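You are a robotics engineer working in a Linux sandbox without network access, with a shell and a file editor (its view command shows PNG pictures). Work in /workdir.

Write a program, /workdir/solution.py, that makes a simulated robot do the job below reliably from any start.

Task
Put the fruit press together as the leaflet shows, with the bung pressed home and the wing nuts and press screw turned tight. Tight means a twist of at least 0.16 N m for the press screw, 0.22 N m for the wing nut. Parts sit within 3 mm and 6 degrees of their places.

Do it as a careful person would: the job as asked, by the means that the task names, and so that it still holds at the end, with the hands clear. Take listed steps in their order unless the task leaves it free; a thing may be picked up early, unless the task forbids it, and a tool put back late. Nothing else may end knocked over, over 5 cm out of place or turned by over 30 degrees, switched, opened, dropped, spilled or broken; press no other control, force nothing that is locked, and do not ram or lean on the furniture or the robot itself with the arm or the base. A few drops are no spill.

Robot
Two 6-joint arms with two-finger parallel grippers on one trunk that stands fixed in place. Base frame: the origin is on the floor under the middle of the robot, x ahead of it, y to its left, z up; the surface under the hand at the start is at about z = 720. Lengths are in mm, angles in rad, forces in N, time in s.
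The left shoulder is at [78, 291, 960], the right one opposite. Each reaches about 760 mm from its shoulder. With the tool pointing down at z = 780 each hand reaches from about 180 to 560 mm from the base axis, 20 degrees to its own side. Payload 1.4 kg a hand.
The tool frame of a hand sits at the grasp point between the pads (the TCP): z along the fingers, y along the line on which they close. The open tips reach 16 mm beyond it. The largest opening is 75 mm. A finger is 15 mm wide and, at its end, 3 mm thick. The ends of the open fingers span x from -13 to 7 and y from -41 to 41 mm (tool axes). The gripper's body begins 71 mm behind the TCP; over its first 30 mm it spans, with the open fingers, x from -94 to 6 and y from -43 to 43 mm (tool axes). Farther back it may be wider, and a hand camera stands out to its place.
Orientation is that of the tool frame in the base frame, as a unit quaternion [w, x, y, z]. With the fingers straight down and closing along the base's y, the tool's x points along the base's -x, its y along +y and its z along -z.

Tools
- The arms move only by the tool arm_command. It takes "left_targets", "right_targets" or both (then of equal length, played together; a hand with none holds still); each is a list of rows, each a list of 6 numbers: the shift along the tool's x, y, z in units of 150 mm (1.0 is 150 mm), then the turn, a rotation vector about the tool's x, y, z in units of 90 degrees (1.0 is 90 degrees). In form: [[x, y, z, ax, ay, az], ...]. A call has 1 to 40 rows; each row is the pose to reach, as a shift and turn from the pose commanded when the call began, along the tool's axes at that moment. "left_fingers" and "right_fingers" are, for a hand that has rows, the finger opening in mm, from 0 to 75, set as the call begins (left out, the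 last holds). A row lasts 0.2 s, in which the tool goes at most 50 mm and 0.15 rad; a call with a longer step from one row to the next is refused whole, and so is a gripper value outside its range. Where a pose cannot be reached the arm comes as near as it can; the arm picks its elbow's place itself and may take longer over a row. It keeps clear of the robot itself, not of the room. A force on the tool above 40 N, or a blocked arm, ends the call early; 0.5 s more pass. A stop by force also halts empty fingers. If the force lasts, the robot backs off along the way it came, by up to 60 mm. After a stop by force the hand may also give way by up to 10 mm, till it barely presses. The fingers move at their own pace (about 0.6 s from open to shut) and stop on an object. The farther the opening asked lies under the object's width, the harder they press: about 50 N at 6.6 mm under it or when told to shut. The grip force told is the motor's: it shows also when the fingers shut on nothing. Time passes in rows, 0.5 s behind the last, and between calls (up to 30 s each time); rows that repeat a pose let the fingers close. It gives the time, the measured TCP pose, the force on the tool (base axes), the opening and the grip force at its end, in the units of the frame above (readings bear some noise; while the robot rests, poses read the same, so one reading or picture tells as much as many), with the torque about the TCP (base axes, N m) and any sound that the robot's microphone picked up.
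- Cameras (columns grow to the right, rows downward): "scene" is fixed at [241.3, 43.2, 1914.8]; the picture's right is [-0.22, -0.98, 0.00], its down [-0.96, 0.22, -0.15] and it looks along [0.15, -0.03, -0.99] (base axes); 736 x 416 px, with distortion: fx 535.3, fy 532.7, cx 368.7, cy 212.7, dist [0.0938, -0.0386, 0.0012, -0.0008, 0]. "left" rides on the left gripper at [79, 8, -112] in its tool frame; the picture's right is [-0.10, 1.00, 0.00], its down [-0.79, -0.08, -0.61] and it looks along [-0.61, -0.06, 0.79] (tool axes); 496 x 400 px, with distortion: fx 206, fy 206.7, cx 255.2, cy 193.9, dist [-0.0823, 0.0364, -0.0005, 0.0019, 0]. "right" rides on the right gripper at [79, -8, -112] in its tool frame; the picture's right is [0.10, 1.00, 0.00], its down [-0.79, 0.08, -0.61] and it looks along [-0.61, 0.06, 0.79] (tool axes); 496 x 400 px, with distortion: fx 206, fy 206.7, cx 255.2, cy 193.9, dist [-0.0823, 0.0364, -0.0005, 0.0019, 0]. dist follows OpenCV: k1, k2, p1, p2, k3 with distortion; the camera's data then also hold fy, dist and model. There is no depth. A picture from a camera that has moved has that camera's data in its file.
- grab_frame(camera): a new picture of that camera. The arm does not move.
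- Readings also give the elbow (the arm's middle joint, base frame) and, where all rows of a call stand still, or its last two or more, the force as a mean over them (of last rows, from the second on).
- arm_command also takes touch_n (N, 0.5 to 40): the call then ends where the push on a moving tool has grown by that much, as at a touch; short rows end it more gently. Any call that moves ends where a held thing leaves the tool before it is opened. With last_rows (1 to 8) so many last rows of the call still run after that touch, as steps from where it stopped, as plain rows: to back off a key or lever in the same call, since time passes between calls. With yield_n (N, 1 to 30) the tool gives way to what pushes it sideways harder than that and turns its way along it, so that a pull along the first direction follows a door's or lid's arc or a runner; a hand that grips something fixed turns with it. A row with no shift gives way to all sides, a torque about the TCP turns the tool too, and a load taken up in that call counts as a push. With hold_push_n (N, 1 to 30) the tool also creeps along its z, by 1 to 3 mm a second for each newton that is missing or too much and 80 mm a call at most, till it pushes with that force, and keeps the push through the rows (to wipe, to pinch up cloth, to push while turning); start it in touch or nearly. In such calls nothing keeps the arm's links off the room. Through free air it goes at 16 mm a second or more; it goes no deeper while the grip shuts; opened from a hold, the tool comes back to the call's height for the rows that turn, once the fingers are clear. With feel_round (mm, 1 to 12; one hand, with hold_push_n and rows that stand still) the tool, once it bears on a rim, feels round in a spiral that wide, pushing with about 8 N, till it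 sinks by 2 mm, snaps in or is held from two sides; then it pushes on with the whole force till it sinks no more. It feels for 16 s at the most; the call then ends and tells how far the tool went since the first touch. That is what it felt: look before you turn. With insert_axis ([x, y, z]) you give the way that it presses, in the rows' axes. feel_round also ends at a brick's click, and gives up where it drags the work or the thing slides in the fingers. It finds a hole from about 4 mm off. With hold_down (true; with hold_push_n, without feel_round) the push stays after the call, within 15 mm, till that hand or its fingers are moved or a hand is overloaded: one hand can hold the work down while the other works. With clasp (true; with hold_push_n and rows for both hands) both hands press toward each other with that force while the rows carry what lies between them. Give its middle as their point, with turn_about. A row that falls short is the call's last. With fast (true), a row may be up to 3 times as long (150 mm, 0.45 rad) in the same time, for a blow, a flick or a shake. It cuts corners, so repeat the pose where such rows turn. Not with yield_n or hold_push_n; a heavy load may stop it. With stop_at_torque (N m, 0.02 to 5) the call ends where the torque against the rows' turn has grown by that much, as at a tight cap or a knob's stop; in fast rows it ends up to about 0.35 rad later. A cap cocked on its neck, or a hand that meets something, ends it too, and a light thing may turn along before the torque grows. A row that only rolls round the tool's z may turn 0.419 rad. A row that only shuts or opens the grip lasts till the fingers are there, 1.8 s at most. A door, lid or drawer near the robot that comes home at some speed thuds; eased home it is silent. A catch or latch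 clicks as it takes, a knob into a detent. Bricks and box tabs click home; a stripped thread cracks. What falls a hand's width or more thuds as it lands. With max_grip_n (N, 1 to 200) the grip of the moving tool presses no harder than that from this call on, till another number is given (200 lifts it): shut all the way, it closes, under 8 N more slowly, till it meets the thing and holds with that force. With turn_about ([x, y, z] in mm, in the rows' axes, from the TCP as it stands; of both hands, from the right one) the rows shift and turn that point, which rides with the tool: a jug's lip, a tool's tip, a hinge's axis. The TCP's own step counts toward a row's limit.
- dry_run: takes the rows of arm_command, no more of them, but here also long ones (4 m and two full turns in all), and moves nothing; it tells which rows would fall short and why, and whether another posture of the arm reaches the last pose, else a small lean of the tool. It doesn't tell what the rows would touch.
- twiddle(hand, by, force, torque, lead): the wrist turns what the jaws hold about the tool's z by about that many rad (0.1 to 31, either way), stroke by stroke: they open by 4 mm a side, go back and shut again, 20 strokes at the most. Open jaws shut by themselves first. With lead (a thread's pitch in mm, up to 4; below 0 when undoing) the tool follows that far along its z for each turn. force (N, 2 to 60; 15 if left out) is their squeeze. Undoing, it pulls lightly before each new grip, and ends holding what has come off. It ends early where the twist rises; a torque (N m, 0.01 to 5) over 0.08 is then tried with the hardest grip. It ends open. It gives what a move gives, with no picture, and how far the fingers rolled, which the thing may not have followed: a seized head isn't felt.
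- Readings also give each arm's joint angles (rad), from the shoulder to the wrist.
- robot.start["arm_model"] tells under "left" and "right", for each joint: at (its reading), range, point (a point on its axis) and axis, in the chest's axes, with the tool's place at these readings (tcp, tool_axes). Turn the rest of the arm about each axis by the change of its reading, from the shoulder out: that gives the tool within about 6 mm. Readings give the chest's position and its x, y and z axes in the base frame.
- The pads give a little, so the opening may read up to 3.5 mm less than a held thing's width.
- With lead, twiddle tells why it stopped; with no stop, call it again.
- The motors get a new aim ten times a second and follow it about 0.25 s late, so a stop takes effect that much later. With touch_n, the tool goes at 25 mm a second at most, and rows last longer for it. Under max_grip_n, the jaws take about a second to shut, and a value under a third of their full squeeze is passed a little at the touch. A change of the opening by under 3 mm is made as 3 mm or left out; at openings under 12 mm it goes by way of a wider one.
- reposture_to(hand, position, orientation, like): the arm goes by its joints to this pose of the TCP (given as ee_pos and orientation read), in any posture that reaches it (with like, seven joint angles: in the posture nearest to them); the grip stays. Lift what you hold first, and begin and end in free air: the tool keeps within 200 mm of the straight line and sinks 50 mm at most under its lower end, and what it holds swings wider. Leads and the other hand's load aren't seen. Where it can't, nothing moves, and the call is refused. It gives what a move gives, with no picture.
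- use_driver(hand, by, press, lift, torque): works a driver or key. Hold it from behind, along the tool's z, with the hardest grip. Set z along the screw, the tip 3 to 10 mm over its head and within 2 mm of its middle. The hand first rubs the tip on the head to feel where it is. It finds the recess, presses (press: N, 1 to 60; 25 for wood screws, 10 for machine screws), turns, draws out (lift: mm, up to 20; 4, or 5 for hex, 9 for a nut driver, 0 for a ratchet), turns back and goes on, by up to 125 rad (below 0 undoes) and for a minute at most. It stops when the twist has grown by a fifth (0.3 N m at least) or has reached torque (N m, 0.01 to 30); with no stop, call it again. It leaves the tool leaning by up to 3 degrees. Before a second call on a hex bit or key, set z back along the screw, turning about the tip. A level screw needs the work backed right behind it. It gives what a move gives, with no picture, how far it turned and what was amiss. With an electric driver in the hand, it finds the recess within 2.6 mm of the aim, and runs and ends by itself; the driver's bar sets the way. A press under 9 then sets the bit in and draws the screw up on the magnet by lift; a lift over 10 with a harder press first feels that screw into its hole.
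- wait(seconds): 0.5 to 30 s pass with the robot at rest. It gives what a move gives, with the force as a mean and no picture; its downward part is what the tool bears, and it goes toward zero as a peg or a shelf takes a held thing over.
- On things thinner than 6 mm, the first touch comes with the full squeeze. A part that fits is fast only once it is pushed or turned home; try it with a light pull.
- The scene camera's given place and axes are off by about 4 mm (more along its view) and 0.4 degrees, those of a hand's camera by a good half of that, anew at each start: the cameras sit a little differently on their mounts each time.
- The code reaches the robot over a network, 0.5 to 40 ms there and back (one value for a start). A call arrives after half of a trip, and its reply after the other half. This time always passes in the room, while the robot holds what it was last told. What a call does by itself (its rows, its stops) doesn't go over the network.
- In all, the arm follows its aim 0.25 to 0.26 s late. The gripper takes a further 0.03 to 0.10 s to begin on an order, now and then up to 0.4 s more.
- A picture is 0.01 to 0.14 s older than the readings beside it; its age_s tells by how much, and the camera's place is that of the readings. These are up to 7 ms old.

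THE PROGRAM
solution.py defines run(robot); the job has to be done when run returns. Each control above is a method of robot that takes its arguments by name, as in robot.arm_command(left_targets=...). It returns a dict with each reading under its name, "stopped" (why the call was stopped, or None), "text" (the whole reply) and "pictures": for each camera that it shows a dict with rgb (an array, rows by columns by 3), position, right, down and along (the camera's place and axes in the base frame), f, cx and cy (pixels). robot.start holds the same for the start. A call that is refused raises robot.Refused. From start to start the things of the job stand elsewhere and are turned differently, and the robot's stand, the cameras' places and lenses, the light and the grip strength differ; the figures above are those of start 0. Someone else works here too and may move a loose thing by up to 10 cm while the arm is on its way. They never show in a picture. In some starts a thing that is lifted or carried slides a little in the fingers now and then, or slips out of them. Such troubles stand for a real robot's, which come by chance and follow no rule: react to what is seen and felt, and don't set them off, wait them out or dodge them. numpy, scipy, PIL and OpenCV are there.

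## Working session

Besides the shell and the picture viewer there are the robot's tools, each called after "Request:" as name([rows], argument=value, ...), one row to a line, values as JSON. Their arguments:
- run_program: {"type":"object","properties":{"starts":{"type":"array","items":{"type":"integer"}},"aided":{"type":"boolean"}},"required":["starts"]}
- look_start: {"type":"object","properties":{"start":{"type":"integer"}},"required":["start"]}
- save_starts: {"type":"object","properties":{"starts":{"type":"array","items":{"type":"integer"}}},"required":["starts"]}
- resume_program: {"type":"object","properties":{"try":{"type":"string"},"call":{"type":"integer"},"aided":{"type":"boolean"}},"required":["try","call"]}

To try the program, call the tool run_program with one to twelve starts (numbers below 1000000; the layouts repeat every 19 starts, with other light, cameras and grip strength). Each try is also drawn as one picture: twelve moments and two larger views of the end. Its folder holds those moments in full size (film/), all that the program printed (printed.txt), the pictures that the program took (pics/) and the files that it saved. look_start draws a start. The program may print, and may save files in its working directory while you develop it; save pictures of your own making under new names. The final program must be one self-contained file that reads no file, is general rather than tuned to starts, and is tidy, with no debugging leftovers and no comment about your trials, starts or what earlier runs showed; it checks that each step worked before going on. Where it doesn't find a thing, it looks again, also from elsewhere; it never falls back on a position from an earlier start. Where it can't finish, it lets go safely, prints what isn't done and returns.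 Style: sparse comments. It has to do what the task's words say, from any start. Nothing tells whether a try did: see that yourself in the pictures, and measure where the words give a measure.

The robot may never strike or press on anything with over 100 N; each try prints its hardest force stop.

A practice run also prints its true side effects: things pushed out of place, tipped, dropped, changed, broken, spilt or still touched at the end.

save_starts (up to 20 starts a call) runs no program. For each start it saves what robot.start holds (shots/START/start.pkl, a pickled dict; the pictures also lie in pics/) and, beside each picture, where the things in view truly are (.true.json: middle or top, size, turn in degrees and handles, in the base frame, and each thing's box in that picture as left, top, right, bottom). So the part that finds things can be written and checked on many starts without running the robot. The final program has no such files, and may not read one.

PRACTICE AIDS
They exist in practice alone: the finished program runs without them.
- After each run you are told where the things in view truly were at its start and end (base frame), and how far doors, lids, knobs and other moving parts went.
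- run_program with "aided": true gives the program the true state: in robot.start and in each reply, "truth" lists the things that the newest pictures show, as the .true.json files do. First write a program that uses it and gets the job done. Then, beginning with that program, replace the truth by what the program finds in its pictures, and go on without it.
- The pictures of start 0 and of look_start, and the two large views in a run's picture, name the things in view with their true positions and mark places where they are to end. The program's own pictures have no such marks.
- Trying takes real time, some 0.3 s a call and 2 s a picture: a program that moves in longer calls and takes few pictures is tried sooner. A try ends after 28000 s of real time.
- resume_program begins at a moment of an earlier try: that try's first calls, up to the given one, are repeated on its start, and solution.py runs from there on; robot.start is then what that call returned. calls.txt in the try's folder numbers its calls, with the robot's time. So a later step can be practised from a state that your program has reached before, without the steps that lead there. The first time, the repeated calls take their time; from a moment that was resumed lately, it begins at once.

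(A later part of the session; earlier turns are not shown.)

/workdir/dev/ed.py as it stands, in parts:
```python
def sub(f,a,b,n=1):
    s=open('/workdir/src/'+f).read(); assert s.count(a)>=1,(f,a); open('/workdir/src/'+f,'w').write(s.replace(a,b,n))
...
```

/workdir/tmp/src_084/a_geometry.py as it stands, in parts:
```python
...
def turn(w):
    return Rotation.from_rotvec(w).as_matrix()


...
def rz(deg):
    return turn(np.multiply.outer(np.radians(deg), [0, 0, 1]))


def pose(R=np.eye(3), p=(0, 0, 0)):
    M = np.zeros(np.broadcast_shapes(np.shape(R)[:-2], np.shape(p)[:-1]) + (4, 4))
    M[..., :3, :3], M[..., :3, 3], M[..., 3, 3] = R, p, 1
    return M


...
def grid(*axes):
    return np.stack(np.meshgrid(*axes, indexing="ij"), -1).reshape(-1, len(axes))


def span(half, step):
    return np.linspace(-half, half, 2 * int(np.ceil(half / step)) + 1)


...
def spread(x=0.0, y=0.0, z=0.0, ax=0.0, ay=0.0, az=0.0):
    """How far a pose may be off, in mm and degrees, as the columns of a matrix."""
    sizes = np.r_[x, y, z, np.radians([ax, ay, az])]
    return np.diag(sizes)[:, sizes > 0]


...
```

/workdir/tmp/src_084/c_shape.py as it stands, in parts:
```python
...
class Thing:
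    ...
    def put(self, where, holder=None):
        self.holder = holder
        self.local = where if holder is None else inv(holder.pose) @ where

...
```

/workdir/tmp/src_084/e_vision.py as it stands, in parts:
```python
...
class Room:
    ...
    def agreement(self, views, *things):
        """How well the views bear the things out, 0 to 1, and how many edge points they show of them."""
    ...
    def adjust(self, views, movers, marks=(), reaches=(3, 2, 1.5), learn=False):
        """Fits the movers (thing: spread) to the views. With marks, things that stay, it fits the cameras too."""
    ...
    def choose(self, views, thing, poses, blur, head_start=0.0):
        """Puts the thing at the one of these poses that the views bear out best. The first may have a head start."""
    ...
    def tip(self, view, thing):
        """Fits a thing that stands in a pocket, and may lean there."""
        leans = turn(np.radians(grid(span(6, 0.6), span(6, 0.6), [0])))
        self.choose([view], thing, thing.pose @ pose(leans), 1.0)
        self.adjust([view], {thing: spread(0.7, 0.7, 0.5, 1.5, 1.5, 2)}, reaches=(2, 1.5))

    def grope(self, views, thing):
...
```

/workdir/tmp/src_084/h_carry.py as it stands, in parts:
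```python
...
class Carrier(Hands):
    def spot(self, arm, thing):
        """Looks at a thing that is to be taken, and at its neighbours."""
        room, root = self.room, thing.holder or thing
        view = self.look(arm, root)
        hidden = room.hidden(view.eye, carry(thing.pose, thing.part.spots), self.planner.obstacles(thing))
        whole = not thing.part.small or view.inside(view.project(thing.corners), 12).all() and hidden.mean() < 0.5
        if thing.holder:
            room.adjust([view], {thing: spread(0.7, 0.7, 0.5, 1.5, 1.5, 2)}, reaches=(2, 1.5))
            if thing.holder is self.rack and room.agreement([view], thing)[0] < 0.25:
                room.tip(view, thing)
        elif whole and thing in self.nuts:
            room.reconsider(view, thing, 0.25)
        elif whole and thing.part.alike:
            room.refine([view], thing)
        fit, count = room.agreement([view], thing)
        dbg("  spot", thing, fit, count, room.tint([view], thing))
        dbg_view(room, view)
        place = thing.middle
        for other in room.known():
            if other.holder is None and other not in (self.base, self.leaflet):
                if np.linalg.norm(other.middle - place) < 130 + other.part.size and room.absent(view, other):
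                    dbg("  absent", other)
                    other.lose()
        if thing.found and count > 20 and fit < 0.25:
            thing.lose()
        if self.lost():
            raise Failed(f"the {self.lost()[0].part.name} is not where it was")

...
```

```bash
cd /workdir; cat src/f_plan.py; grep -n "def make_screw" -A32 src/c_shape.py; grep -n "def make_block" -A14 src/c_shape.py; grep -n "def make_nut" -A28 src/c_shape.py
```

```text
# ---------------------------------------------------------------- planning

# Where on the pads a part is taken (tool x and z), and what that costs.
BITES = ((-2, 3, 0.0), (0, 8, 0.15), (3, 11.5, 0.5), (0, 11.5, 0.5))
NO_WAY = 1e3
ABOVE_ALL = TABLE + 135
NEAR_EDGE = 300.0
SPARE, PINCH_SPARE = 14.0, 9.0


def fingertips(gap):
    """The corners of the fingers' ends and of the gripper's body, in the tool frame."""
    half = np.asarray(gap, float)[..., None, None] / 2
    corners = np.array([[8, 2, 16], [-5, 2, 16], [-94, 26, -48.0]]) + half * [0, 1, 0]
    return np.concatenate([corners, corners * [1, -1, 1]], -2)


def grasps_of(part, holds, room, arm):
    """All ways to take a part by these holds: tool poses in its frame, widths and costs."""
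    poses, widths, costs = [], [], []
    spins = pose(pointing(0, np.arange(-180, 180, 5.0)))
    for (frame, width, cost), flip, (x, z, extra) in itertools.product(holds, (0, 180), BITES):
        ways = frame @ pose(rz(flip)) @ spins @ shift(-x, 0, -z)
        hand = arm.hand_balls(width + 10)
        balls = np.concatenate([carry(ways, hand[:, :3]), np.tile(hand[:, 3:], (len(ways), 1, 1))], -1)
        ways = ways[room.clearance(balls, [Thing(part, np.eye(4))], 4, floor=False) > 2.9]
        poses += list(ways)
        widths += [width] * len(ways)
        costs += [cost + extra] * len(ways)
    return np.array(poses), np.array(widths), np.array(costs)


def pinches_of(thing):
    """Ways to pinch a slim thing anyhow as it lies, also with the hand leaned sideways."""
    yaw, lean, tilt = grid(np.arange(0, 360, 7.5), (-30, -20, -10, 0, 10, 20, 30), np.arange(-30, 60, 5)).T
    points = (carry(thing.pose, np.r_[thing.part.corners, thing.part.points]) - thing.middle) @ rz(yaw)
    points *= np.abs(points[..., :1]) < 22
    low, high = points.min(1), points.max(1)
    widths, centres = (high - low)[:, 1], thing.middle + (rz(yaw) @ (low + high)[..., None])[..., 0] / 2
    tools = pose(rz(yaw) @ rx(lean) @ pointing(0, tilt), centres) @ shift(-1.5, 0, -11.5)
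    lift = thing.corners[:, 2].min() + 2 - carry(tools, fingertips(widths + PINCH_SPARE))[..., 2].min(1)
    tools[:, 2, 3] += np.maximum(lift, 0)
    costs, usable = (widths - widths.min()) / 25 + (lean / 40) ** 2 + np.maximum(lift, 0) / 6, (lift < 7) & (widths < 62)
    return inv(thing.pose) @ tools[usable], widths[usable], costs[usable]


class Stop:
    """A pose in which a part is put down or taken up. It is reached from above, the last way (entry) in touch."""

    def __init__(self, local, on=None, entry=0.0, lands=None, cost=0.0, spare=8.0, peek=None, back=0.0):
        self.local, self.on, self.entry, self.cost, self.spare = local, on, entry, cost, spare
        self.lands, self.peek, self.back = lands, peek, back

    @property
    def where(self):
        return self.local if self.on is None else self.on.pose @ self.local

    def holds(self, thing):
        """Whether the thing is here already."""
        if not thing.found or self.on is None or thing.holder is not self.on:
            return False
        error = (thing.pose - (self.where if self.lands is None else self.lands))[:3, 3]
        return np.linalg.norm(error[:2]) < 2 and error[2] < 3 and slant(thing.pose) < 5

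    @property
    def rise(self):
        return max(self.entry + 24, ABOVE_ALL - self.where[2, 3])


class Planner:
    def __init__(self, room):
        self.room, self.grasps, self.shunned = room, {}, []
        trunk = Part("trunk", None, 0, 0)
        trunk.slab(*2 * (TRUNK[:2] + 9), 0, TRUNK[2] - TABLE, 0, 0)
        self.fixtures = [Thing(trunk.finish(), on_table(0, 0))]

    def obstacles(self, *apart):
        return [thing for thing in self.room.known() if thing not in apart] + self.fixtures

    def clearance(self, arm, q, gap):
        """How far the arm and its load keep from all things, and from the height to which any loose thing reaches."""
        balls = arm.balls(q, gap)[..., :-13, :]
        links = arm.link_balls(q)[..., 5:, :]
        if arm.cargo:
            part = arm.cargo.part
            points = carry(arm.tool(q) @ arm.cargo.local, np.r_[part.corners, part.spots])
            balls = np.concatenate([balls, np.concatenate([points, 0 * points[..., :1]], -1)], -2)
        balls = np.concatenate([balls, links], -2)
        above = (balls[..., 2] - balls[..., 3]).min(-1) - ABOVE_ALL + 45
        return np.minimum(self.room.clearance(balls, self.obstacles(arm.cargo), 30.0), above)

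    def route(self, arm, goal, gap):
        """Corners of a way in joint space that keeps off everything."""
        start, lift = arm.q, np.array([0, -1, 0, 1, 0, 0.0])
        low, high = arm.chain.limits.T + [[0.08], [-0.08]]
        rooms = self.clearance(arm, np.array([start, goal]), gap)
        ends = arm.chain.fk(np.array([start, goal]))

        def clear(corners, most):
            for a, b in zip([start, *corners], corners):
                path = np.linspace(a, b, int(np.abs(b - a).max() / 0.05) + 3)
                apart = np.linalg.norm(arm.chain.fk(path)[:, None, :2, 3] - ends[:, :2, 3], axis=-1)
                need = np.minimum((rooms - 2 + 0.15 * apart).min(1), most)
                if (self.clearance(arm, path, gap) < need).any():
                    return False
            return True

        def length(corners):
            return np.linalg.norm(np.diff([start, *corners], axis=0) * [3, 3, 2, 1, 1, 0.7], axis=1).sum()

        def climbs(q):
            straight = arm.chain.ik(pose(p=np.outer([40, 80, 120], UP)) @ arm.chain.fk(q))
            steps = [[]] + [list(straight[:k + 1]) for k in np.flatnonzero(arm.margin(straight) > 0.03)]
            return steps + [way + [np.clip([q, *way][-1] + by * lift, low, high)] for way in steps[:3] for by in (0.12, 0.3)]

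        rng, ups, downs = np.random.default_rng(0), climbs(start), [way[::-1] + [goal] for way in climbs(goal)]
        ways = sorted((up + down for up in ups for down in downs), key=length)
        detours = 0.35 * lift + rng.normal(0, [0.25, 0.25, 0.3, 0.4, 0.3, 0.5], (120, 6))
        middles = np.clip((start + goal) / 2 + detours, low, high)
        ways += sorted((ups[rng.integers(len(ups))] + [q] + downs[rng.integers(len(downs))]
                        for q in middles[middles[:, 2] > 0.5]), key=length)
        for most, corners in itertools.product((22, 10), ways):
            if clear(corners, most):
                return corners
        raise Failed("no free way for the arm")

    def way_out(self, thing):
        """The least shift along the table after which the thing can be lifted past what overhangs it."""
        points, others = carry(thing.pose, thing.part.points), self.obstacles(thing)
        if thing.holder is None:
            for distance in (0, 8, 16, 24, 32, 40):
                shifts = at_height(ngon(distance, 12), 0)
                lifts = (points + shifts[:, None])[:, None] + np.outer(np.arange(3, 45, 8), UP)[:, None]
                rooms = [self.room.room_at(lift.reshape(-1, 3), others) for lift in lifts[:12 if distance else 1]]
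                if max(rooms) > (3 if distance else 0):
                    return shifts[np.argmax(rooms)]
        return np.zeros(3)

    def slides(self, thing, farthest):
        """For each direction, the shifts along the table that are open to the thing, with the room that they gain."""
        points, others = carry(thing.pose, thing.part.points), self.obstacles(thing)
        first = self.room.room_at(points, others)
        for direction in at_height(ngon(1, 24), 0):
            steps = []
            for way in np.outer(np.arange(8, farthest + 1, 8), direction):
                room = self.room.room_at(points + way, others)
                if room < min(first - 1, 3) or thing.middle[0] + way[0] < NEAR_EDGE:
                    break
                steps.append((min(room, 25) - first - 0.1 * np.linalg.norm(way), way))
            if steps:
                yield steps

    def roomier(self, thing):
        """Places close by with more room, to which the thing can be slid."""
        steps = sorted(itertools.chain(*self.slides(thing, 40)), key=lambda step: -step[0])
        return [Stop(pose(p=way) @ thing.pose) for _, way in steps[:3]]

    def at_hand(self, thing):
        """Whether a hand can take the thing anyhow as it lies."""
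        return self.plan(thing, [Stop(thing.pose)], rough=True) is not None

    def rakes(self, thing, stave):
        """How an upright stave can shift the thing to more room, best first: its first pose and its way."""
        options, others = [], self.obstacles(thing, stave)
        for steps, aside in itertools.product(self.slides(thing, 96), (0, -4, 4, -7, 7)):
            ahead = unit(steps[0][1])
            start = thing.middle + ahead * (((thing.corners - thing.middle) @ ahead).min() - 13)
            start = pose(rz(heading(ahead)), np.r_[start[:2], thing.corners[:, 2].min() + 3]) @ shift(y=aside)
            for gain, way in [(0, -8 * ahead), (0, 0 * ahead), *steps]:
                if self.room.room_at(carry(start, stave.part.points) + way + 8 * ahead, others) < 2.5:
                    break
                options.append((gain - 0.2 * abs(aside), start, way + 8 * ahead))
        return [option[1:] for option in sorted(options, key=lambda option: -option[0]) if option[0] > 4]

    def way_cost(self, stop, way, arm, tools):
        """What it costs to go on along the table from these tool poses."""
        cost = np.zeros(len(tools))
        for moved in (pose(p=way) @ tools, pose(p=way / 2) @ tools):
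            cost += self.reach_cost(arm, moved, stop.rise)
            free = cost < NO_WAY
            if free.any():
                cost[free] += self.crowd_cost(arm, moved[free], np.full(free.sum(), 20), stop, [])
        return cost

    def free_places(self, thing, lie, step=45, keep_off=()):
        """For each turn of the thing, lying so, its poses on the open table that suit the one arm, the other and both."""
        y0, y1 = self.room.area[2:]
        spots = at_height(grid(np.arange(NEAR_EDGE + 20, 520, 20), np.arange(y0 + 120, y1 - 120, 20)), TABLE + 20)
        shoulders = np.array([[arm.chain.shoulder] for arm in self.room.arms])
        reaches = np.abs(np.linalg.norm((spots - shoulders)[..., :2], axis=2) - 340)
        lie = lie if thing.part.small else levelled(lie)
        lie = pose(p=-np.r_[carry(lie, thing.part.middle)[:2], carry(lie, thing.part.corners)[:, 2].min()]) @ lie
        bulk = thing.part.middle + grid(*(span(half, 30) for half in thing.part.halves))
        footprint, places = np.unique((carry(lie, bulk) * [1, 1, 0]).round(), axis=0), []
        for yaw in range(0, 360, step):
            points = spots[:, None] + footprint @ rz(yaw).T
            rooms = self.room.clearance(np.dstack([points, 0 * points[..., 0]]), self.obstacles(thing), 95, floor=False)
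            usable = (rooms > 25) & (points[..., 0].min(1) > NEAR_EDGE)
            for point in keep_off:
                rooms -= 3 * np.maximum(170 - np.linalg.norm((points - point)[..., :2], axis=2).min(1), 0)
            best = {np.argmax(np.where(usable, rooms - 0.3 * reach, -np.inf)) for reach in (*reaches, reaches.max(0))}
            places += [on_table(*spots[k, :2], yaw) @ lie for k in best if usable[k]]
        return places

    def set_downs(self, thing, keep_off=()):
        return [Stop(place) for place in self.free_places(thing, thing.resting, 45, keep_off)]

    def lay_downs(self, thing):
        return [Stop(place, spare=12) for place in self.free_places(thing, thing.part.rests[-1][0], 30)]

    def topplings(self, thing):
        """Poses in which a thing that stands on its head falls over when it is let go."""
        lies = [thing.pose @ pose(rx(lean)) for lean in (-55, 55)]
        return [Stop(place, spare=12) for lie in lies for place in self.free_places(thing, lie)]

    def reach_cost(self, arm, tools, rise):
        cost = 0.0
        for height in (0, rise):
            margin = arm.margin(arm.solve(shift(z=height) @ tools, exact=False))
            cost = np.maximum(cost, np.where(margin < 0.07, NO_WAY, 4 * np.maximum(0.35 - margin, 0) ** 2 / 0.35))
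        return cost

    def crowd_cost(self, arm, tools, gaps, stop, apart, least=1.0):
        """What the nearness of other things costs on the way back and up from these tool poses, and for the view."""
        cost, heights = np.zeros(len(tools)), np.r_[0, np.arange(12, stop.rise + 20, 25).clip(None, stop.rise)]
        for back, height in itertools.product(np.unique([0, stop.back]), heights):
            open_ = np.flatnonzero(cost < NO_WAY)
            if len(open_):
                lifted = pose(p=height * UP - back * unit(tools[open_, :3, 2] * [1, 1, 0])) @ tools[open_]
                balls = arm.balls(arm.solve(lifted, exact=False), gaps[open_], lifted)
                room = self.room.clearance(np.delete(balls, np.s_[-13:-8], 1), self.obstacles(*apart), 20, floor=False)
                floor = (balls[..., 2] - balls[..., 3]).min(1) - TABLE
                price = 1.5 * (1 - room / 20) ** 3 + np.maximum(1 - floor / 4, 0)
                cost[open_] = np.maximum(cost[open_], np.where((room < least) | (floor < 1.5 * (least - 1)), NO_WAY, price))
        ahead = carry(shift(z=25) @ tools @ arm.lens, [[0, 0, 30]])
        view = self.room.clearance(np.dstack([ahead, 0 * ahead[..., 0]]), self.obstacles(*apart), 45, floor=False)
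        return cost + 1.5 * (1 - view / 45)

    def plan(self, thing, goals, middles=(), taste=None, rough=False):
        """The first carry of the cheapest chain of carries: its cost, arm, grasp, width and where it ends."""
        part, arms, pinched = thing.part, self.room.arms, rough and thing.part.slim
        if (part, rough) not in self.grasps:
            self.grasps[part, rough] = grasps_of(part, part.holds + part.pinches * rough, self.room, arms[0])
        poses, widths, costs = pinches_of(thing) if pinched else self.grasps[part, rough]
        holder = thing.holder if thing.holder in arms else None
        if holder:
            poses, widths, costs = np.r_[poses, [inv(thing.local)]], np.r_[widths, holder.gap + 2], np.r_[costs, 0]
        n = len(poses)
        stops = [Stop(thing.pose, spare=PINCH_SPARE if pinched else SPARE), *middles, *goals]
        ends = np.arange(len(stops)) > len(middles)
        puts = [stop.where for stop in stops]
        takes = [where if stop.lands is None else stop.lands for stop, where in zip(stops, puts)]
        edge = np.array([[8, 0, 16, 1], [-5, 0, 16, 1], [-94, 0, -48, 1], [100, 0, -125, 1.0]]).T

        def first_guess(where, stop):
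            tools = where @ poses
            above = (tools[:, 2] @ edge).min(1) > TABLE - 0.5
            cost = np.full((len(arms), n), NO_WAY)
            for row, arm in zip(cost, arms):
                row[above] = self.reach_cost(arm, tools[above], stop.rise)
                for tool in [tool for user, tool in self.shunned if user is arm]:
                    near = np.linalg.norm(tools[:, :3, 3] - tool[:3, 3], axis=1) < 20
                    row += 0.7 * near * ((tools[:, :3, :3] * tool[:3, :3]).sum((1, 2)) > 2.9)
            return cost.ravel()

        table = np.full((2, len(stops), len(arms) * n), NO_WAY)
        for i, stop in enumerate(stops):
            if i:
                table[1, i] = first_guess(puts[i], stop) + stop.cost
            if i and not ends[i]:
                table[0, i] = table[1, i] - stop.cost if stop.lands is None else first_guess(takes[i], stop)
            elif i and taste:
                table[1, i] += np.concatenate([taste(arm, puts[i] @ poses) for arm in arms])
        if not holder:
            table[0, 0] = first_guess(takes[0], stops[0])
        checked = table >= NO_WAY
        if holder:
            table[0, 1:, n - 1::n] = NO_WAY
            table[0, 0, arms.index(holder) * n + n - 1] = 0
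        holding = np.tile(costs, len(arms)) + 2.0
        for _ in range(400):
            reached, chains = np.where(np.arange(len(stops)), NO_WAY, 0.0), []
            for _ in range(3 if middles else 1):
                lifted = reached[:, None] + table[0]
                held = lifted.min(0) + holding
                total = held + table[1]
                reached = total.min(1)
                chains.append((np.where(ends, reached, 2 * NO_WAY), total, lifted))
            last = int(np.argmin([chain[0].min() for chain in chains]))
            cost, i = chains[last][0].min(), chains[last][0].argmin()
            if cost >= NO_WAY:
                return None
            sure = True
            for _, total, lifted in chains[last::-1]:
                g, end = total[i].argmin(), i
                i = lifted[:, g].argmin()
                merit = lifted[i] + holding + table[1, end]
                for side, row in ((0, i), (1, end)):
                    if not checked[side, row, g]:
                        sure = False
                        batch = np.argsort(np.where(checked[side, row], 2 * NO_WAY, merit))[:120]
                        batch = batch[~checked[side, row, batch] & (merit[batch] < NO_WAY)]
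                        checked[side, row, batch] = True
                        for k, arm in enumerate(arms):
                            own = batch[batch // n == k]
                            tools = (takes, puts)[side][row] @ poses[own % n]
                            gaps = widths[own % n] + (stops[row].spare if side else stops[0].spare)
                            table[side, row, own] += self.crowd_cost(arm, tools, gaps, stops[row], [thing])
            if sure:
                dbg("plan", thing.part.name, float(cost), "carries", last + 1, arms[g // n], "tilts", tilt_of(takes[0] @ poses[g % n]), tilt_of(puts[end] @ poses[g % n]), "width", widths[g % n], "to", puts[end])
                return cost, arms[g // n], poses[g % n], widths[g % n], stops[end]
        return None
299:def make_screw():
300-    screw = Part("press screw", "black", 180, 96, 1.0)
301-    screw.rod(4.7, 0, 24, 8, (8, 0))
302-    screw.rod(6, 24, 80, 6, (0, 0))
303-    screw.rod(10.8, 80, 102, 4, (16, 16))
304-    screw.hold((0, 0, 92), [90], 21.6)
305-    screw.hold((0, 0, 62), [0], 12, 3.0)
306-    screw.twists, screw.pitch = [(shift(z=92), 21.6)], 3.0
307-    for yaw in (0, 180):
308-        screw.frame = pose(rz(yaw) @ ry(90), (0, 0, 92.4))
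309-        screw.rod(6.4, 10, 42, 8, (0, 10))
310-    screw.frame, screw.rests = np.eye(4), []
311-    screw.rest(rx(86), 360, 12)
312-    return screw.finish()
313-
314-
315-class Thing:
316-    """A part in the room. It may ride on another thing or in a hand."""
317-
318-    def __init__(self, part, local=None, holder=None):
319-        self.part, self.local, self.holder = part, local, holder
320-        self.last_seen = self.last_place = None
321-        self.sought = False
322-
323-    @property
324-    def found(self):
325-        return self.local is not None and (not isinstance(self.holder, Thing) or self.holder.found)
326-
327-    @property
328-    def pose(self):
329-        return self.local if self.holder is None else self.holder.pose @ self.local
330-
331-    @property
183:def make_block():
184-    block = Part("block", "brown", 90, (5, 25, 48))
185-    block.slab(51.6, 51.6, 0, 50, 6, 5)
186-    block.circle(50, 7.3, 8)
187-    return block.finish()
188-
189-
190-def make_stave():
191-    stave = Part("stave", "wood", 180, (8, 36, 64, 92))
192-    stave.slab(10, 20, 2, 96, [0, 2], 8)
193-    for z0, z1 in ((96, 98), (2, 0)):
194-        stave.solid(rect(10, 20), z0, z1, rect(7, 17))
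195-        stave.loop(at_height(rect(7, 17), z1), 5)
196-    stave.box(7, 17, 0, 98)
197-    stave.hold((0, 0, 88), [90], 20)
278:def make_nut():
279-    nut = Part("wing nut", "brass", 180, 12)
280-    nut.rod(8.4, 0, 11, 3, (14, 14))
281-    nut.circle(0, 4.5, 8)
282-    nut.circle(11, 4.5, 8)
283-    wing = np.array([[9, 0.5], [20, 11], [20, 18], [17, 21], [12, 19.3], [7, 10.5]])
284-    for yaw in (0, 180):
285-        nut.frame = pose(rz(yaw) @ rx(90))
286-        nut.prism(wing, -1.8, 1.8, [5, 3, 2, 3, 4, 0], 0)
287-        nut.box(9, 16, -1.8, 1.8, 15.5, 13)
288-        nut.hold((0, 5.5, 5), [90], 11)
289-    nut.frame = np.eye(4)
290-    nut.hold((0, 0, 14.5), [0], 40)
291-    nut.alike, nut.rocks = list(pose(rz([-30, -15, 15, 30]))), True
292-    nut.twists, nut.pitch = [(pose(rz(90), 15 * UP), 40), (shift(z=9), 16.8)], 1.25
293-    nut.rest(rx(180), 180, 18)
294-    nut.rest(rx(125), 360, 9)
295-    nut.rest(rx(90), 360, 10)
296-    return nut.finish()
297-
298-
299-def make_screw():
300-    screw = Part("press screw", "black", 180, 96, 1.0)
301-    screw.rod(4.7, 0, 24, 8, (8, 0))
302-    screw.rod(6, 24, 80, 6, (0, 0))
303-    screw.rod(10.8, 80, 102, 4, (16, 16))
304-    screw.hold((0, 0, 92), [90], 21.6)
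305-    screw.hold((0, 0, 62), [0], 12, 3.0)
306-    screw.twists, screw.pitch = [(shift(z=92), 21.6)], 3.0
```

```bash
cd /workdir; ls runs/085_start102 | head -20; cat runs/085_start102/printed.txt | tail -30; ls runs/085_start102/pics | sed -n '2240,2400p' | grep png | tr '\n' ' '; grep -n "" runs/085_start102/calls.txt | awk -F: '$1>0' | tail -n +1 | wc -l
```

```text
calls.txt
film
film.png
pics
printed.txt
solution.py
Stopped, as no way to take the press screw. Not done: press screw.
1332
```

View /workdir/tmp/a.png

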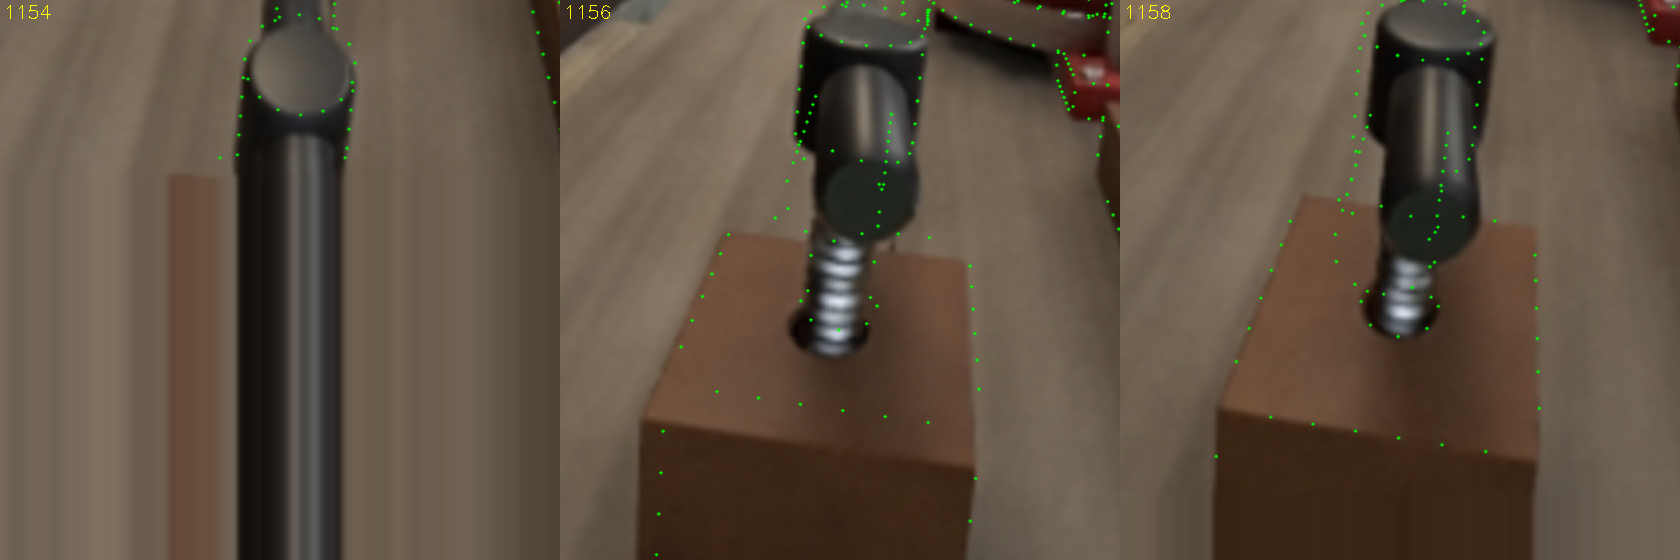

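```bash
cd /workdir; grep -n "def span" -A4 src/a_geometry.py; grep -n "def spread" -A8 src/a_geometry.py; sed -n 315,358p src/c_shape.py; grep -n "POCKETS\b" src/c_shape.py
PYTHONPATH=dev python3 - <<'E'
from ed import sub
sub('src/e_vision.py','''        """Fits a thing that stands in a pocket, and may lean there."""
        leans = turn(np.radians(grid(span(6, 0.6), span(6, 0.6), [0])))
        self.choose([view], thing, thing.pose @ pose(leans), 1.0)
        self.adjust([view], {thing: spread(0.7, 0.7, 0.5, 1.5, 1.5, 2)}, reaches=(2, 1.5))
''','''        """Fits a thing that stands in a pocket. It may lean there and, if it is round, be turned."""
        first, results = thing.pose, []
        lean, twist = (3, 15) if thing.part.pitch else (6, 0)
        moves = pose(turn(np.radians(grid(span(lean, 0.6), span(lean, 0.6), span(twist, 2.5)))))
        for yaw in range(0, 180, 30) if twist else [0]:
            thing.put(first @ pose(rz(yaw)), thing.holder)
            self.choose([view], thing, thing.pose @ moves, 1.0)
            self.adjust([view], {thing: spread(0.7, 0.7, 0.5, 1.5, 1.5, 2)}, reaches=(2, 1.5))
            results.append((self.agreement([view], thing)[0] + 0.1 * (yaw == 0), thing.local))
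        thing.local = max(results, key=lambda result: result[0])[1]
''')
sub('src/h_carry.py','''            if thing.holder is self.rack and room.agreement([view], thing)[0] < 0.25:
''','''            if room.agreement([view], thing)[0] < {self.rack: 0.25, self.block: 0.5}.get(thing.holder, 0):
''')
E
cd dev; time python3 t138.py 2>&1 | tail -12
```

```text
136:def span(half, step):
137-    return np.linspace(-half, half, 2 * int(np.ceil(half / step)) + 1)
138-
139-
140-def displaced(M, d):
150:def spread(x=0.0, y=0.0, z=0.0, ax=0.0, ay=0.0, az=0.0):
151-    """How far a pose may be off, in mm and degrees, as the columns of a matrix."""
152-    sizes = np.r_[x, y, z, np.radians([ax, ay, az])]
153-    return np.diag(sizes)[:, sizes > 0]
154-
155-
156:def spread_about(frame, M, **sizes):
157-    """The spread of the pose M, given along and about the axes of another frame."""
158-    R, lever = frame[:3, :3], skew(M[:3, 3] - frame[:3, 3])
159-    return np.block([[R, -lever @ R], [0 * R, R]]) @ spread(**sizes)
class Thing:
    """A part in the room. It may ride on another thing or in a hand."""

    def __init__(self, part, local=None, holder=None):
        self.part, self.local, self.holder = part, local, holder
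        self.last_seen = self.last_place = None
        self.sought = False

    @property
    def found(self):
        return self.local is not None and (not isinstance(self.holder, Thing) or self.holder.found)

    @property
    def pose(self):
        return self.local if self.holder is None else self.holder.pose @ self.local

    @property
    def resting(self):
        """Its pose, or the one from which it was taken."""
        return Thing(self.part, *self.last_place).pose if isinstance(self.holder, Arm) else self.pose

    @property
    def middle(self):
        return carry(self.pose, self.part.middle)

    @property
    def corners(self):
        return carry(self.pose, self.part.corners)

    def put(self, where, holder=None):
        self.holder = holder
        self.local = where if holder is None else inv(holder.pose) @ where

    def hand_to(self, holder, local):
        if not isinstance(self.holder, Arm):
            self.last_place = self.local, self.holder
        self.local, self.holder = local, holder

    def lose(self):
        self.last_seen, self.sought = self.middle, False
        self.hand_to(None, None)

    def rides(self, other):
        return self is other or isinstance(self.holder, Thing) and self.holder.rides(other)
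128:POCKETS = [shift(44 * i, 42 * j, 4) for i in (-1, 0, 1) for j in (1.5, 0.5, -0.5, -1.5)]
block[390.6 -268.4 719.3 yaw 0.2 slant 0.0] [0.0, 0.0, np.float64(0.0), np.float64(0.16), np.float64(0.04), np.float64(0.24), np.float64(0.04), np.float64(0.39), np.float64(0.11), np.float64(0.16), np.float64(0.1), 0.0]
upright [0.0, 0.0, np.float64(0.54), np.float64(0.21), np.float64(0.24), np.float64(0.26), np.float64(0.21), np.float64(0.27), np.float64(0.29), np.float64(0.29), np.float64(0.1), 0.0]
press screw[387.0 -265.3 722.5 yaw 91.1 slant 2.3] [ 3.13  3.67 -0.78  1.62 -1.68  0.88] [0.0, 0.0, np.float64(0.27), np.float64(0.33), np.float64(0.31), np.float64(0.25), np.float64(0.15), np.float64(0.18), np.float64(0.33), np.float64(0.44), np.float64(0.22), 0.0]
1039/176 1705   camera [-0.88 -1.6   0.51] [-0.04 -0.02 -0.24] 499.17 492.11 block[389.1 -268.9 719.3 yaw -0.2 slant 0.0]
1039/176 1705   spot press screw[388.9 -268.9 723.4 yaw 89.7 slant 0.1] 0.54 46 0.47
1039/176 1705   camera [-2.04 -4.01  1.08] [-0.01  0.07 -0.75] 253.16 238.39 block[386.3 -269.1 719.3 yaw 0.0 slant 0.0]
1039/176 1705   spot press screw[385.9 -269.2 723.3 yaw 90.0 slant 0.3] 0.30 69 0.31
1039/176 1705   camera [-3.23 -7.04  0.76] [ 0.08  0.06 -1.13] 310.91 320.77 block[385.6 -275.6 719.4 yaw 0.4 slant 0.0]
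1039/176 1705   spot press screw[385.1 -275.6 723.4 yaw 90.7 slant 0.3] 0.19 73 0.33
the press screw is not where it was
731 [359.1 -161.1 765.3 yaw -58.6 slant 164.3] (hd 122 tilt -16) [ 40.18  33.68 119.74  27.85 105.68 -81.23]
744 [328.8 -187.1 918.0 yaw -143.7 slant 142.4] (hd 32 tilt 7) [ 42.19  12.56 111.97  54.01 127.55   7.38]Traceback (most recent call last):
  File "<stdin>", line 2, in <module>
  File "/workdir/dev/ed.py", line 2, in sub
    s=open('/workdir/src/'+f).read(); assert s.count(a)>=1,(f,a); open('/workdir/src/'+f,'w').write(s.replace(a,b,n))
      ~~~~^^^^^^^^^^^^^^^^^^^
FileNotFoundError: [Errno 2] No such file or directory: '/workdir/src/src/e_vision.py'

real	0m5.495s
user	0m5.282s
sys	0m0.232s
```

View /workdir/tmp/a.png

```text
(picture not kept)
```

```bash
cd /workdir
PYTHONPATH=dev python3 - <<'E'
from ed import sub
sub('e_vision.py','''        """Fits a thing that stands in a pocket, and may lean there."""
        leans = turn(np.radians(grid(span(6, 0.6), span(6, 0.6), [0])))
        self.choose([view], thing, thing.pose @ pose(leans), 1.0)
        self.adjust([view], {thing: spread(0.7, 0.7, 0.5, 1.5, 1.5, 2)}, reaches=(2, 1.5))
''','''        """Fits a thing that stands in a pocket. It may lean there and, if it is round, be turned."""
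        first, results = thing.pose, []
        lean, twist = (3, 15) if thing.part.pitch else (6, 0)
        moves = pose(turn(np.radians(grid(span(lean, 0.6), span(lean, 0.6), span(twist, 2.5)))))
        for yaw in range(0, 180, 30) if twist else [0]:
            thing.put(first @ pose(rz(yaw)), thing.holder)
            self.choose([view], thing, thing.pose @ moves, 1.0)
            self.adjust([view], {thing: spread(0.7, 0.7, 0.5, 1.5, 1.5, 2)}, reaches=(2, 1.5))
            dbg("  tip", yaw, thing, *self.agreement([view], thing))
            results.append((self.agreement([view], thing)[0] + 0.1 * (yaw == 0), thing.local))
        thing.local = max(results, key=lambda result: result[0])[1]
''')
sub('h_carry.py','''            if thing.holder is self.rack and room.agreement([view], thing)[0] < 0.25:
''','''            if room.agreement([view], thing)[0] < {self.rack: 0.25, self.block: 0.5}.get(thing.holder, 0):
''')
E
cd dev; time python3 t138.py 2>&1 | tail -24; grep -h "spot press screw" ../runs/06[5-9]*/printed.txt ../runs/07*/printed.txt ../runs/06[5-9]*/log.txt 2>/dev/null | head -60; ls ../runs/069_start64
```

```text
block[388.7 -269.1 719.5 yaw -0.2 slant 0.0] press screw[388.7 -269.1 723.5 yaw 89.8 slant 0.0] <lib.Thing object at 0x7f32cc29e470>
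block[390.6 -268.4 719.3 yaw 0.2 slant 0.0] [0.0, 0.0, np.float64(0.0), np.float64(0.16), np.float64(0.04), np.float64(0.24), np.float64(0.04), np.float64(0.39), np.float64(0.11), np.float64(0.16), np.float64(0.1), 0.0]
upright [0.0, 0.0, np.float64(0.54), np.float64(0.21), np.float64(0.24), np.float64(0.26), np.float64(0.21), np.float64(0.27), np.float64(0.29), np.float64(0.29), np.float64(0.1), 0.0]
press screw[387.0 -265.3 722.5 yaw 91.1 slant 2.3] [ 3.13  3.67 -0.78  1.62 -1.68  0.88] [0.0, 0.0, np.float64(0.27), np.float64(0.33), np.float64(0.31), np.float64(0.25), np.float64(0.15), np.float64(0.18), np.float64(0.33), np.float64(0.44), np.float64(0.22), 0.0]
1039/176 1705   camera [-0.88 -1.6   0.51] [-0.04 -0.02 -0.24] 499.17 492.11 block[389.1 -268.9 719.3 yaw -0.2 slant 0.0]
1039/176 1705   spot press screw[388.9 -268.9 723.4 yaw 89.7 slant 0.1] 0.54 46 0.47
1039/176 1705   camera [-2.04 -4.01  1.08] [-0.01  0.07 -0.75] 253.16 238.39 block[386.3 -269.1 719.3 yaw 0.0 slant 0.0]
1039/176 1705   tip 0 press screw[385.5 -269.2 723.4 yaw 97.4 slant 0.6] 0.47 69
1039/176 1705   tip 30 press screw[385.5 -269.1 723.5 yaw 104.8 slant 1.1] 0.28 72
1039/176 1705   tip 60 press screw[385.9 -269.2 723.5 yaw 163.5 slant 1.1] 0.28 82
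1039/176 1705   tip 90 press screw[385.8 -269.2 723.2 yaw 164.8 slant 1.1] 0.24 82
1039/176 1705   tip 120 press screw[385.6 -269.2 723.4 yaw -144.3 slant 1.6] 0.21 85
1039/176 1705   tip 150 press screw[385.7 -269.2 723.2 yaw -104.6 slant 1.6] 0.25 76
1039/176 1705   spot press screw[385.5 -269.2 723.4 yaw 97.4 slant 0.6] 0.47 69 0.31
1039/176 1705   camera [-3.28 -7.3   1.49] [ 0.05  0.12 -1.14] 311.26 310.87 block[384.7 -271.4 719.3 yaw -2.6 slant 0.0]
1039/176 1705   tip 0 press screw[384.1 -271.3 723.3 yaw 94.6 slant 2.1] 0.44 72
1039/176 1705   tip 30 press screw[384.1 -271.2 723.5 yaw 109.3 slant 2.8] 0.37 77
1039/176 1705   tip 60 press screw[384.2 -271.5 723.3 yaw 164.6 slant 2.4] 0.22 83
1039/176 1705   tip 90 press screw[384.0 -271.4 723.2 yaw -160.6 slant 2.1] 0.22 84
1039/176 1705   tip 120 press screw[384.1 -271.4 723.4 yaw -157.7 slant 2.0] 0.25 84
1039/176 1705   tip 150 press screw[384.1 -271.4 723.4 yaw -101.9 slant 2.8] 0.32 74
1039/176 1705   spot press screw[384.1 -271.3 723.3 yaw 94.6 slant 2.1] 0.44 72 0.40
731 [359.1 -161.1 765.3 yaw -58.6 slant 164.3] (hd 122 tilt -16) [ 40.18  33.68 119.74  27.85 105.68 -81.23]
744 [328.8 -187.1 918.0 yaw -143.7 slant 142.4] (hd 32 tilt 7) [ 42.19  12.56 111.97  54.01 127.55   7.38]
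1085/203 1866   spot press screw[389.6 -368.9 723.7 yaw 89.9 slant 0.1] 0.57 70 0.57
1087/204 1868   spot press screw[390.0 -369.5 723.6 yaw 89.7 slant 0.5] 0.57 74 0.39
1060/181 1775   spot press screw[388.9 -271.3 723.6 yaw 90.4 slant 0.2] 0.73 46 0.42
1062/182 1777   spot press screw[388.5 -270.1 723.7 yaw 90.5 slant 0.2] 0.51 69 0.49
981/171 1688   spot press screw[389.5 -222.2 723.5 yaw 88.2 slant 0.2] 0.59 34 0.30
983/172 1690   spot press screw[390.4 -222.1 723.3 yaw 90.0 slant 0.4] 0.40 66 0.32
1163/214 1884   spot press screw[390.6 -321.5 723.5 yaw 90.0 slant 0.2] 0.64 67 0.66
1165/215 1887   spot press screw[392.5 -321.6 723.2 yaw 89.9 slant 0.3] 0.54 72 0.60
1224/237 2087   spot press screw[389.8 -320.3 723.5 yaw 89.3 slant 0.1] 0.73 67 0.46
1226/238 2089   spot press screw[390.0 -320.6 723.4 yaw 89.9 slant 0.1] 0.53 72 0.33
1029/182 1716   spot press screw[390.0 -320.8 723.5 yaw 89.9 slant 0.1] 0.77 68 0.79
1031/183 1718   spot press screw[390.0 -321.2 723.6 yaw 90.6 slant 0.3] 0.52 69 0.55
1059/183 1723   spot press screw[388.8 -271.3 723.7 yaw 89.7 slant 0.2] 0.64 49 0.37
1061/184 1726   spot press screw[389.0 -271.5 723.8 yaw 89.5 slant 0.1] 0.51 69 0.48
1095/194 1860   spot press screw[389.9 -220.8 723.6 yaw 89.4 slant 0.2] 0.78 31 0.25
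1097/195 1862   spot press screw[390.0 -219.8 723.7 yaw 88.8 slant 0.3] 0.56 67 0.44
1074/193 1759   spot press screw[390.8 -371.3 723.6 yaw 89.9 slant 0.1] 0.79 54 0.87
1076/194 1762   spot press screw[391.9 -369.2 723.8 yaw 89.7 slant 0.3] 0.51 71 0.69
1048/187 1729   spot press screw[390.7 -272.7 723.3 yaw 89.6 slant 0.1] 0.68 57 0.49
1050/188 1732   spot press screw[390.2 -271.9 723.3 yaw 89.8 slant 0.2] 0.50 68 0.53
1110/192 1848   spot press screw[390.3 -223.2 723.7 yaw 89.0 slant 0.0] 0.69 35 0.23
1112/193 1850   spot press screw[390.3 -222.1 723.7 yaw 88.8 slant 0.1] 0.39 66 0.29
1383/260 2283   spot press screw[385.8 -316.5 723.5 yaw 88.5 slant 0.3] 0.71 63 0.48
1385/261 2285   spot press screw[386.6 -321.4 723.5 yaw 88.4 slant 0.4] 0.59 72 0.38
1140/194 1904   spot press screw[390.5 -222.2 723.6 yaw 89.9 slant 0.2] 0.69 39 0.46
1142/195 1907   spot press screw[390.0 -222.2 723.7 yaw 90.4 slant 0.1] 0.36 67 0.37
1237/218 2033   spot press screw[389.3 -320.5 723.7 yaw 89.8 slant 0.1] 0.81 63 0.72
1239/219 2035   spot press screw[389.4 -321.2 723.6 yaw 89.2 slant 0.1] 0.56 72 0.48
1132/191 1871   spot press screw[389.7 -221.0 723.0 yaw 90.1 slant 0.2] 0.63 50 0.53
1134/192 1874   spot press screw[389.5 -220.2 722.9 yaw 89.7 slant 0.7] 0.48 67 0.53
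1139/204 1888   spot press screw[389.5 -321.9 723.3 yaw 89.9 slant 0.1] 0.69 71 0.67
1141/205 1890   spot press screw[389.6 -321.9 723.3 yaw 90.2 slant 0.3] 0.50 69 0.50
1175/202 1960   spot press screw[389.0 -270.0 723.2 yaw 90.2 slant 0.3] 0.75 56 0.39
1177/203 1962   spot press screw[389.4 -269.6 723.2 yaw 90.3 slant 0.2] 0.47 71 0.43
1041/185 1753   spot press screw[387.5 -371.0 723.6 yaw 89.3 slant 0.1] 0.73 60 0.46
1043/186 1755   spot press screw[387.4 -371.2 723.5 yaw 89.9 slant 0.0] 0.59 71 0.35
1068/188 1798   spot press screw[388.6 -221.4 723.7 yaw 90.6 slant 0.1] 0.79 46 0.44
1070/189 1801   spot press screw[388.5 -220.9 723.8 yaw 90.3 slant 0.2] 0.51 69 0.46
1284/278 2171   spot press screw[388.3 -365.9 724.1 yaw 89.2 slant 0.0] 0.44 68 0.47
1286/279 2173   spot press screw[390.2 -371.0 724.1 yaw 88.7 slant 0.0] 0.22 75 0.32
1296/285 2188   spot press screw[387.8 -366.8 724.5 yaw 113.7 slant 0.2] 0.66 53 0.34
1298/286 2190   spot press screw[391.0 -371.4 724.6 yaw 114.8 slant 0.5] 0.48 71 0.22
1077/182 1827   spot press screw[389.8 -271.5 723.8 yaw 89.8 slant 0.2] 0.65 49 0.42
1079/183 1829   spot press screw[390.0 -270.6 723.7 yaw 89.7 slant 0.4] 0.49 69 0.43
992/169 1674   spot press screw[388.2 -222.7 723.5 yaw 90.0 slant 0.0] 0.75 38 0.35
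994/170 1676   spot press screw[387.7 -221.4 723.3 yaw 90.5 slant 0.3] 0.47 66 0.46
1229/215 1955   spot press screw[390.1 -321.8 723.6 yaw 90.3 slant 0.2] 0.68 71 0.54
1231/216 1958   spot press screw[389.4 -320.9 723.4 yaw 90.1 slant 0.4] 0.58 72 0.58
1252/214 2030   spot press screw[391.7 -320.4 723.4 yaw 89.9 slant 0.1] 0.64 64 0.61
1254/215 2032   spot press screw[392.4 -320.9 723.1 yaw 89.9 slant 0.5] 0.61 72 0.47
1054/186 1764   spot press screw[389.3 -320.5 723.2 yaw 89.8 slant 0.1] 0.75 64 0.75
1056/187 1767   spot press screw[389.1 -321.6 723.1 yaw 89.2 slant 0.4] 0.51 72 0.53
1046/177 1713   spot press screw[388.0 -270.1 723.5 yaw 89.6 slant 0.2] 0.65 54 0.54
1048/178 1716   spot press screw[387.3 -269.9 723.4 yaw 90.5 slant 0.2] 0.46 68 0.48
1151/208 1928   spot press screw[389.0 -222.8 723.7 yaw 89.3 slant 0.4] 0.73 31 0.36
1153/209 1930   spot press screw[389.2 -222.3 723.9 yaw 89.0 slant 0.4] 0.51 67 0.36
1128/219 1925   spot press screw[390.6 -371.1 723.9 yaw 89.7 slant 0.1] 0.71 56 0.45
1130/220 1927   spot press screw[390.7 -370.8 723.7 yaw 89.5 slant 0.0] 0.56 69 0.26
1139/198 1833   spot press screw[388.4 -272.3 723.4 yaw 90.0 slant 0.3] 0.71 57 0.37
1141/199 1836   spot press screw[388.5 -270.4 723.3 yaw 90.5 slant 0.4] 0.55 69 0.39
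calls.txt
film
film.png
log.txt
o012.jpg
o013.jpg
o014.jpg
o015.jpg
o016.jpg
o017.jpg
o018.jpg
o019.jpg
o020.jpg
o021.jpg
o022.jpg
o023.jpg
o024.jpg
o025.jpg
o026.jpg
o027.jpg
o028.jpg
o029.jpg
o030.jpg
o031.jpg
o032.jpg
o033.jpg
o034.jpg
o035.jpg
o036.jpg
o037.jpg
o038.jpg
o039.jpg
o040.jpg
o041.jpg
o042.jpg
o043.jpg
o044.jpg
o045.jpg
o046.jpg
o047.jpg
o048.jpg
o049.jpg
o050.jpg
o051.jpg
o052.jpg
o053.jpg
o054.jpg
o055.jpg
o056.jpg
o057.jpg
o058.jpg
o059.jpg
o060.jpg
o061.jpg
o062.jpg
o063.jpg
o064.jpg
o065.jpg
o066.jpg
o067.jpg
o068.jpg
o069.jpg
o070.jpg
o071.jpg
o072.jpg
o073.jpg
o074.jpg
o075.jpg
o076.jpg
o077.jpg
o078.jpg
o079.jpg
o080.jpg
o081.jpg
o082.jpg
o083.jpg
o084.jpg
o085.jpg
o086.jpg
o087.jpg
o088.jpg
o089.jpg
o090.jpg
o091.jpg
o092.jpg
o093.jpg
o094.jpg
o095.jpg
o096.jpg
o097.jpg
o098.jpg
o099.jpg
o100.jpg
o101.jpg
o102.jpg
o103.jpg
o105.jpg
o106.jpg
o107.jpg
o108.jpg
o110.jpg
o111.jpg
o112.jpg
o113.jpg
o114.jpg
o115.jpg
o116.jpg
o117.jpg
o118.jpg
o119.jpg
o120.jpg
o121.jpg
o122.jpg
o123.jpg
o124.jpg
o125.jpg
o126.jpg
o127.jpg
o128.jpg
o129.jpg
o130.jpg
o131.jpg
o132.jpg
o133.jpg
o134.jpg
o135.jpg
o136.jpg
o137.jpg
o138.jpg
o139.jpg
o140.jpg
o141.jpg
o142.jpg
o143.jpg
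o144.jpg
o145.jpg
o146.jpg
o147.jpg
o148.jpg
o149.jpg
o150.jpg
o151.jpg
o152.jpg
o153.jpg
o154.jpg
o155.jpg
o156.jpg
o157.jpg
o158.jpg
o159.jpg
o160.jpg
o161.jpg
o162.jpg
o163.jpg
o164.jpg
o165.jpg
o166.jpg
o167.jpg
o168.jpg
o169.jpg
o170.jpg
o171.jpg
o172.jpg
o173.jpg
o174.jpg
o175.jpg
o176.jpg
o177.jpg
o178.jpg
o179.jpg
o180.jpg
o181.jpg
o182.jpg
o183.jpg
o184.jpg
pics
printed.txt
s0.pkl
s1.pkl
s10.pkl
s11.pkl
s12.pkl
s13.pkl
s14.pkl
s15.pkl
s16.pkl
s17.pkl
s18.pkl
s19.pkl
s2.pkl
s20.pkl
s21.pkl
s3.pkl
s4.pkl
s5.pkl
s6.pkl
s7.pkl
s8.pkl
s9.pkl
solution.py
survey.pkl
tape.pkl
real	0m5.726s
user	0m5.499s
sys	0m0.255s
```

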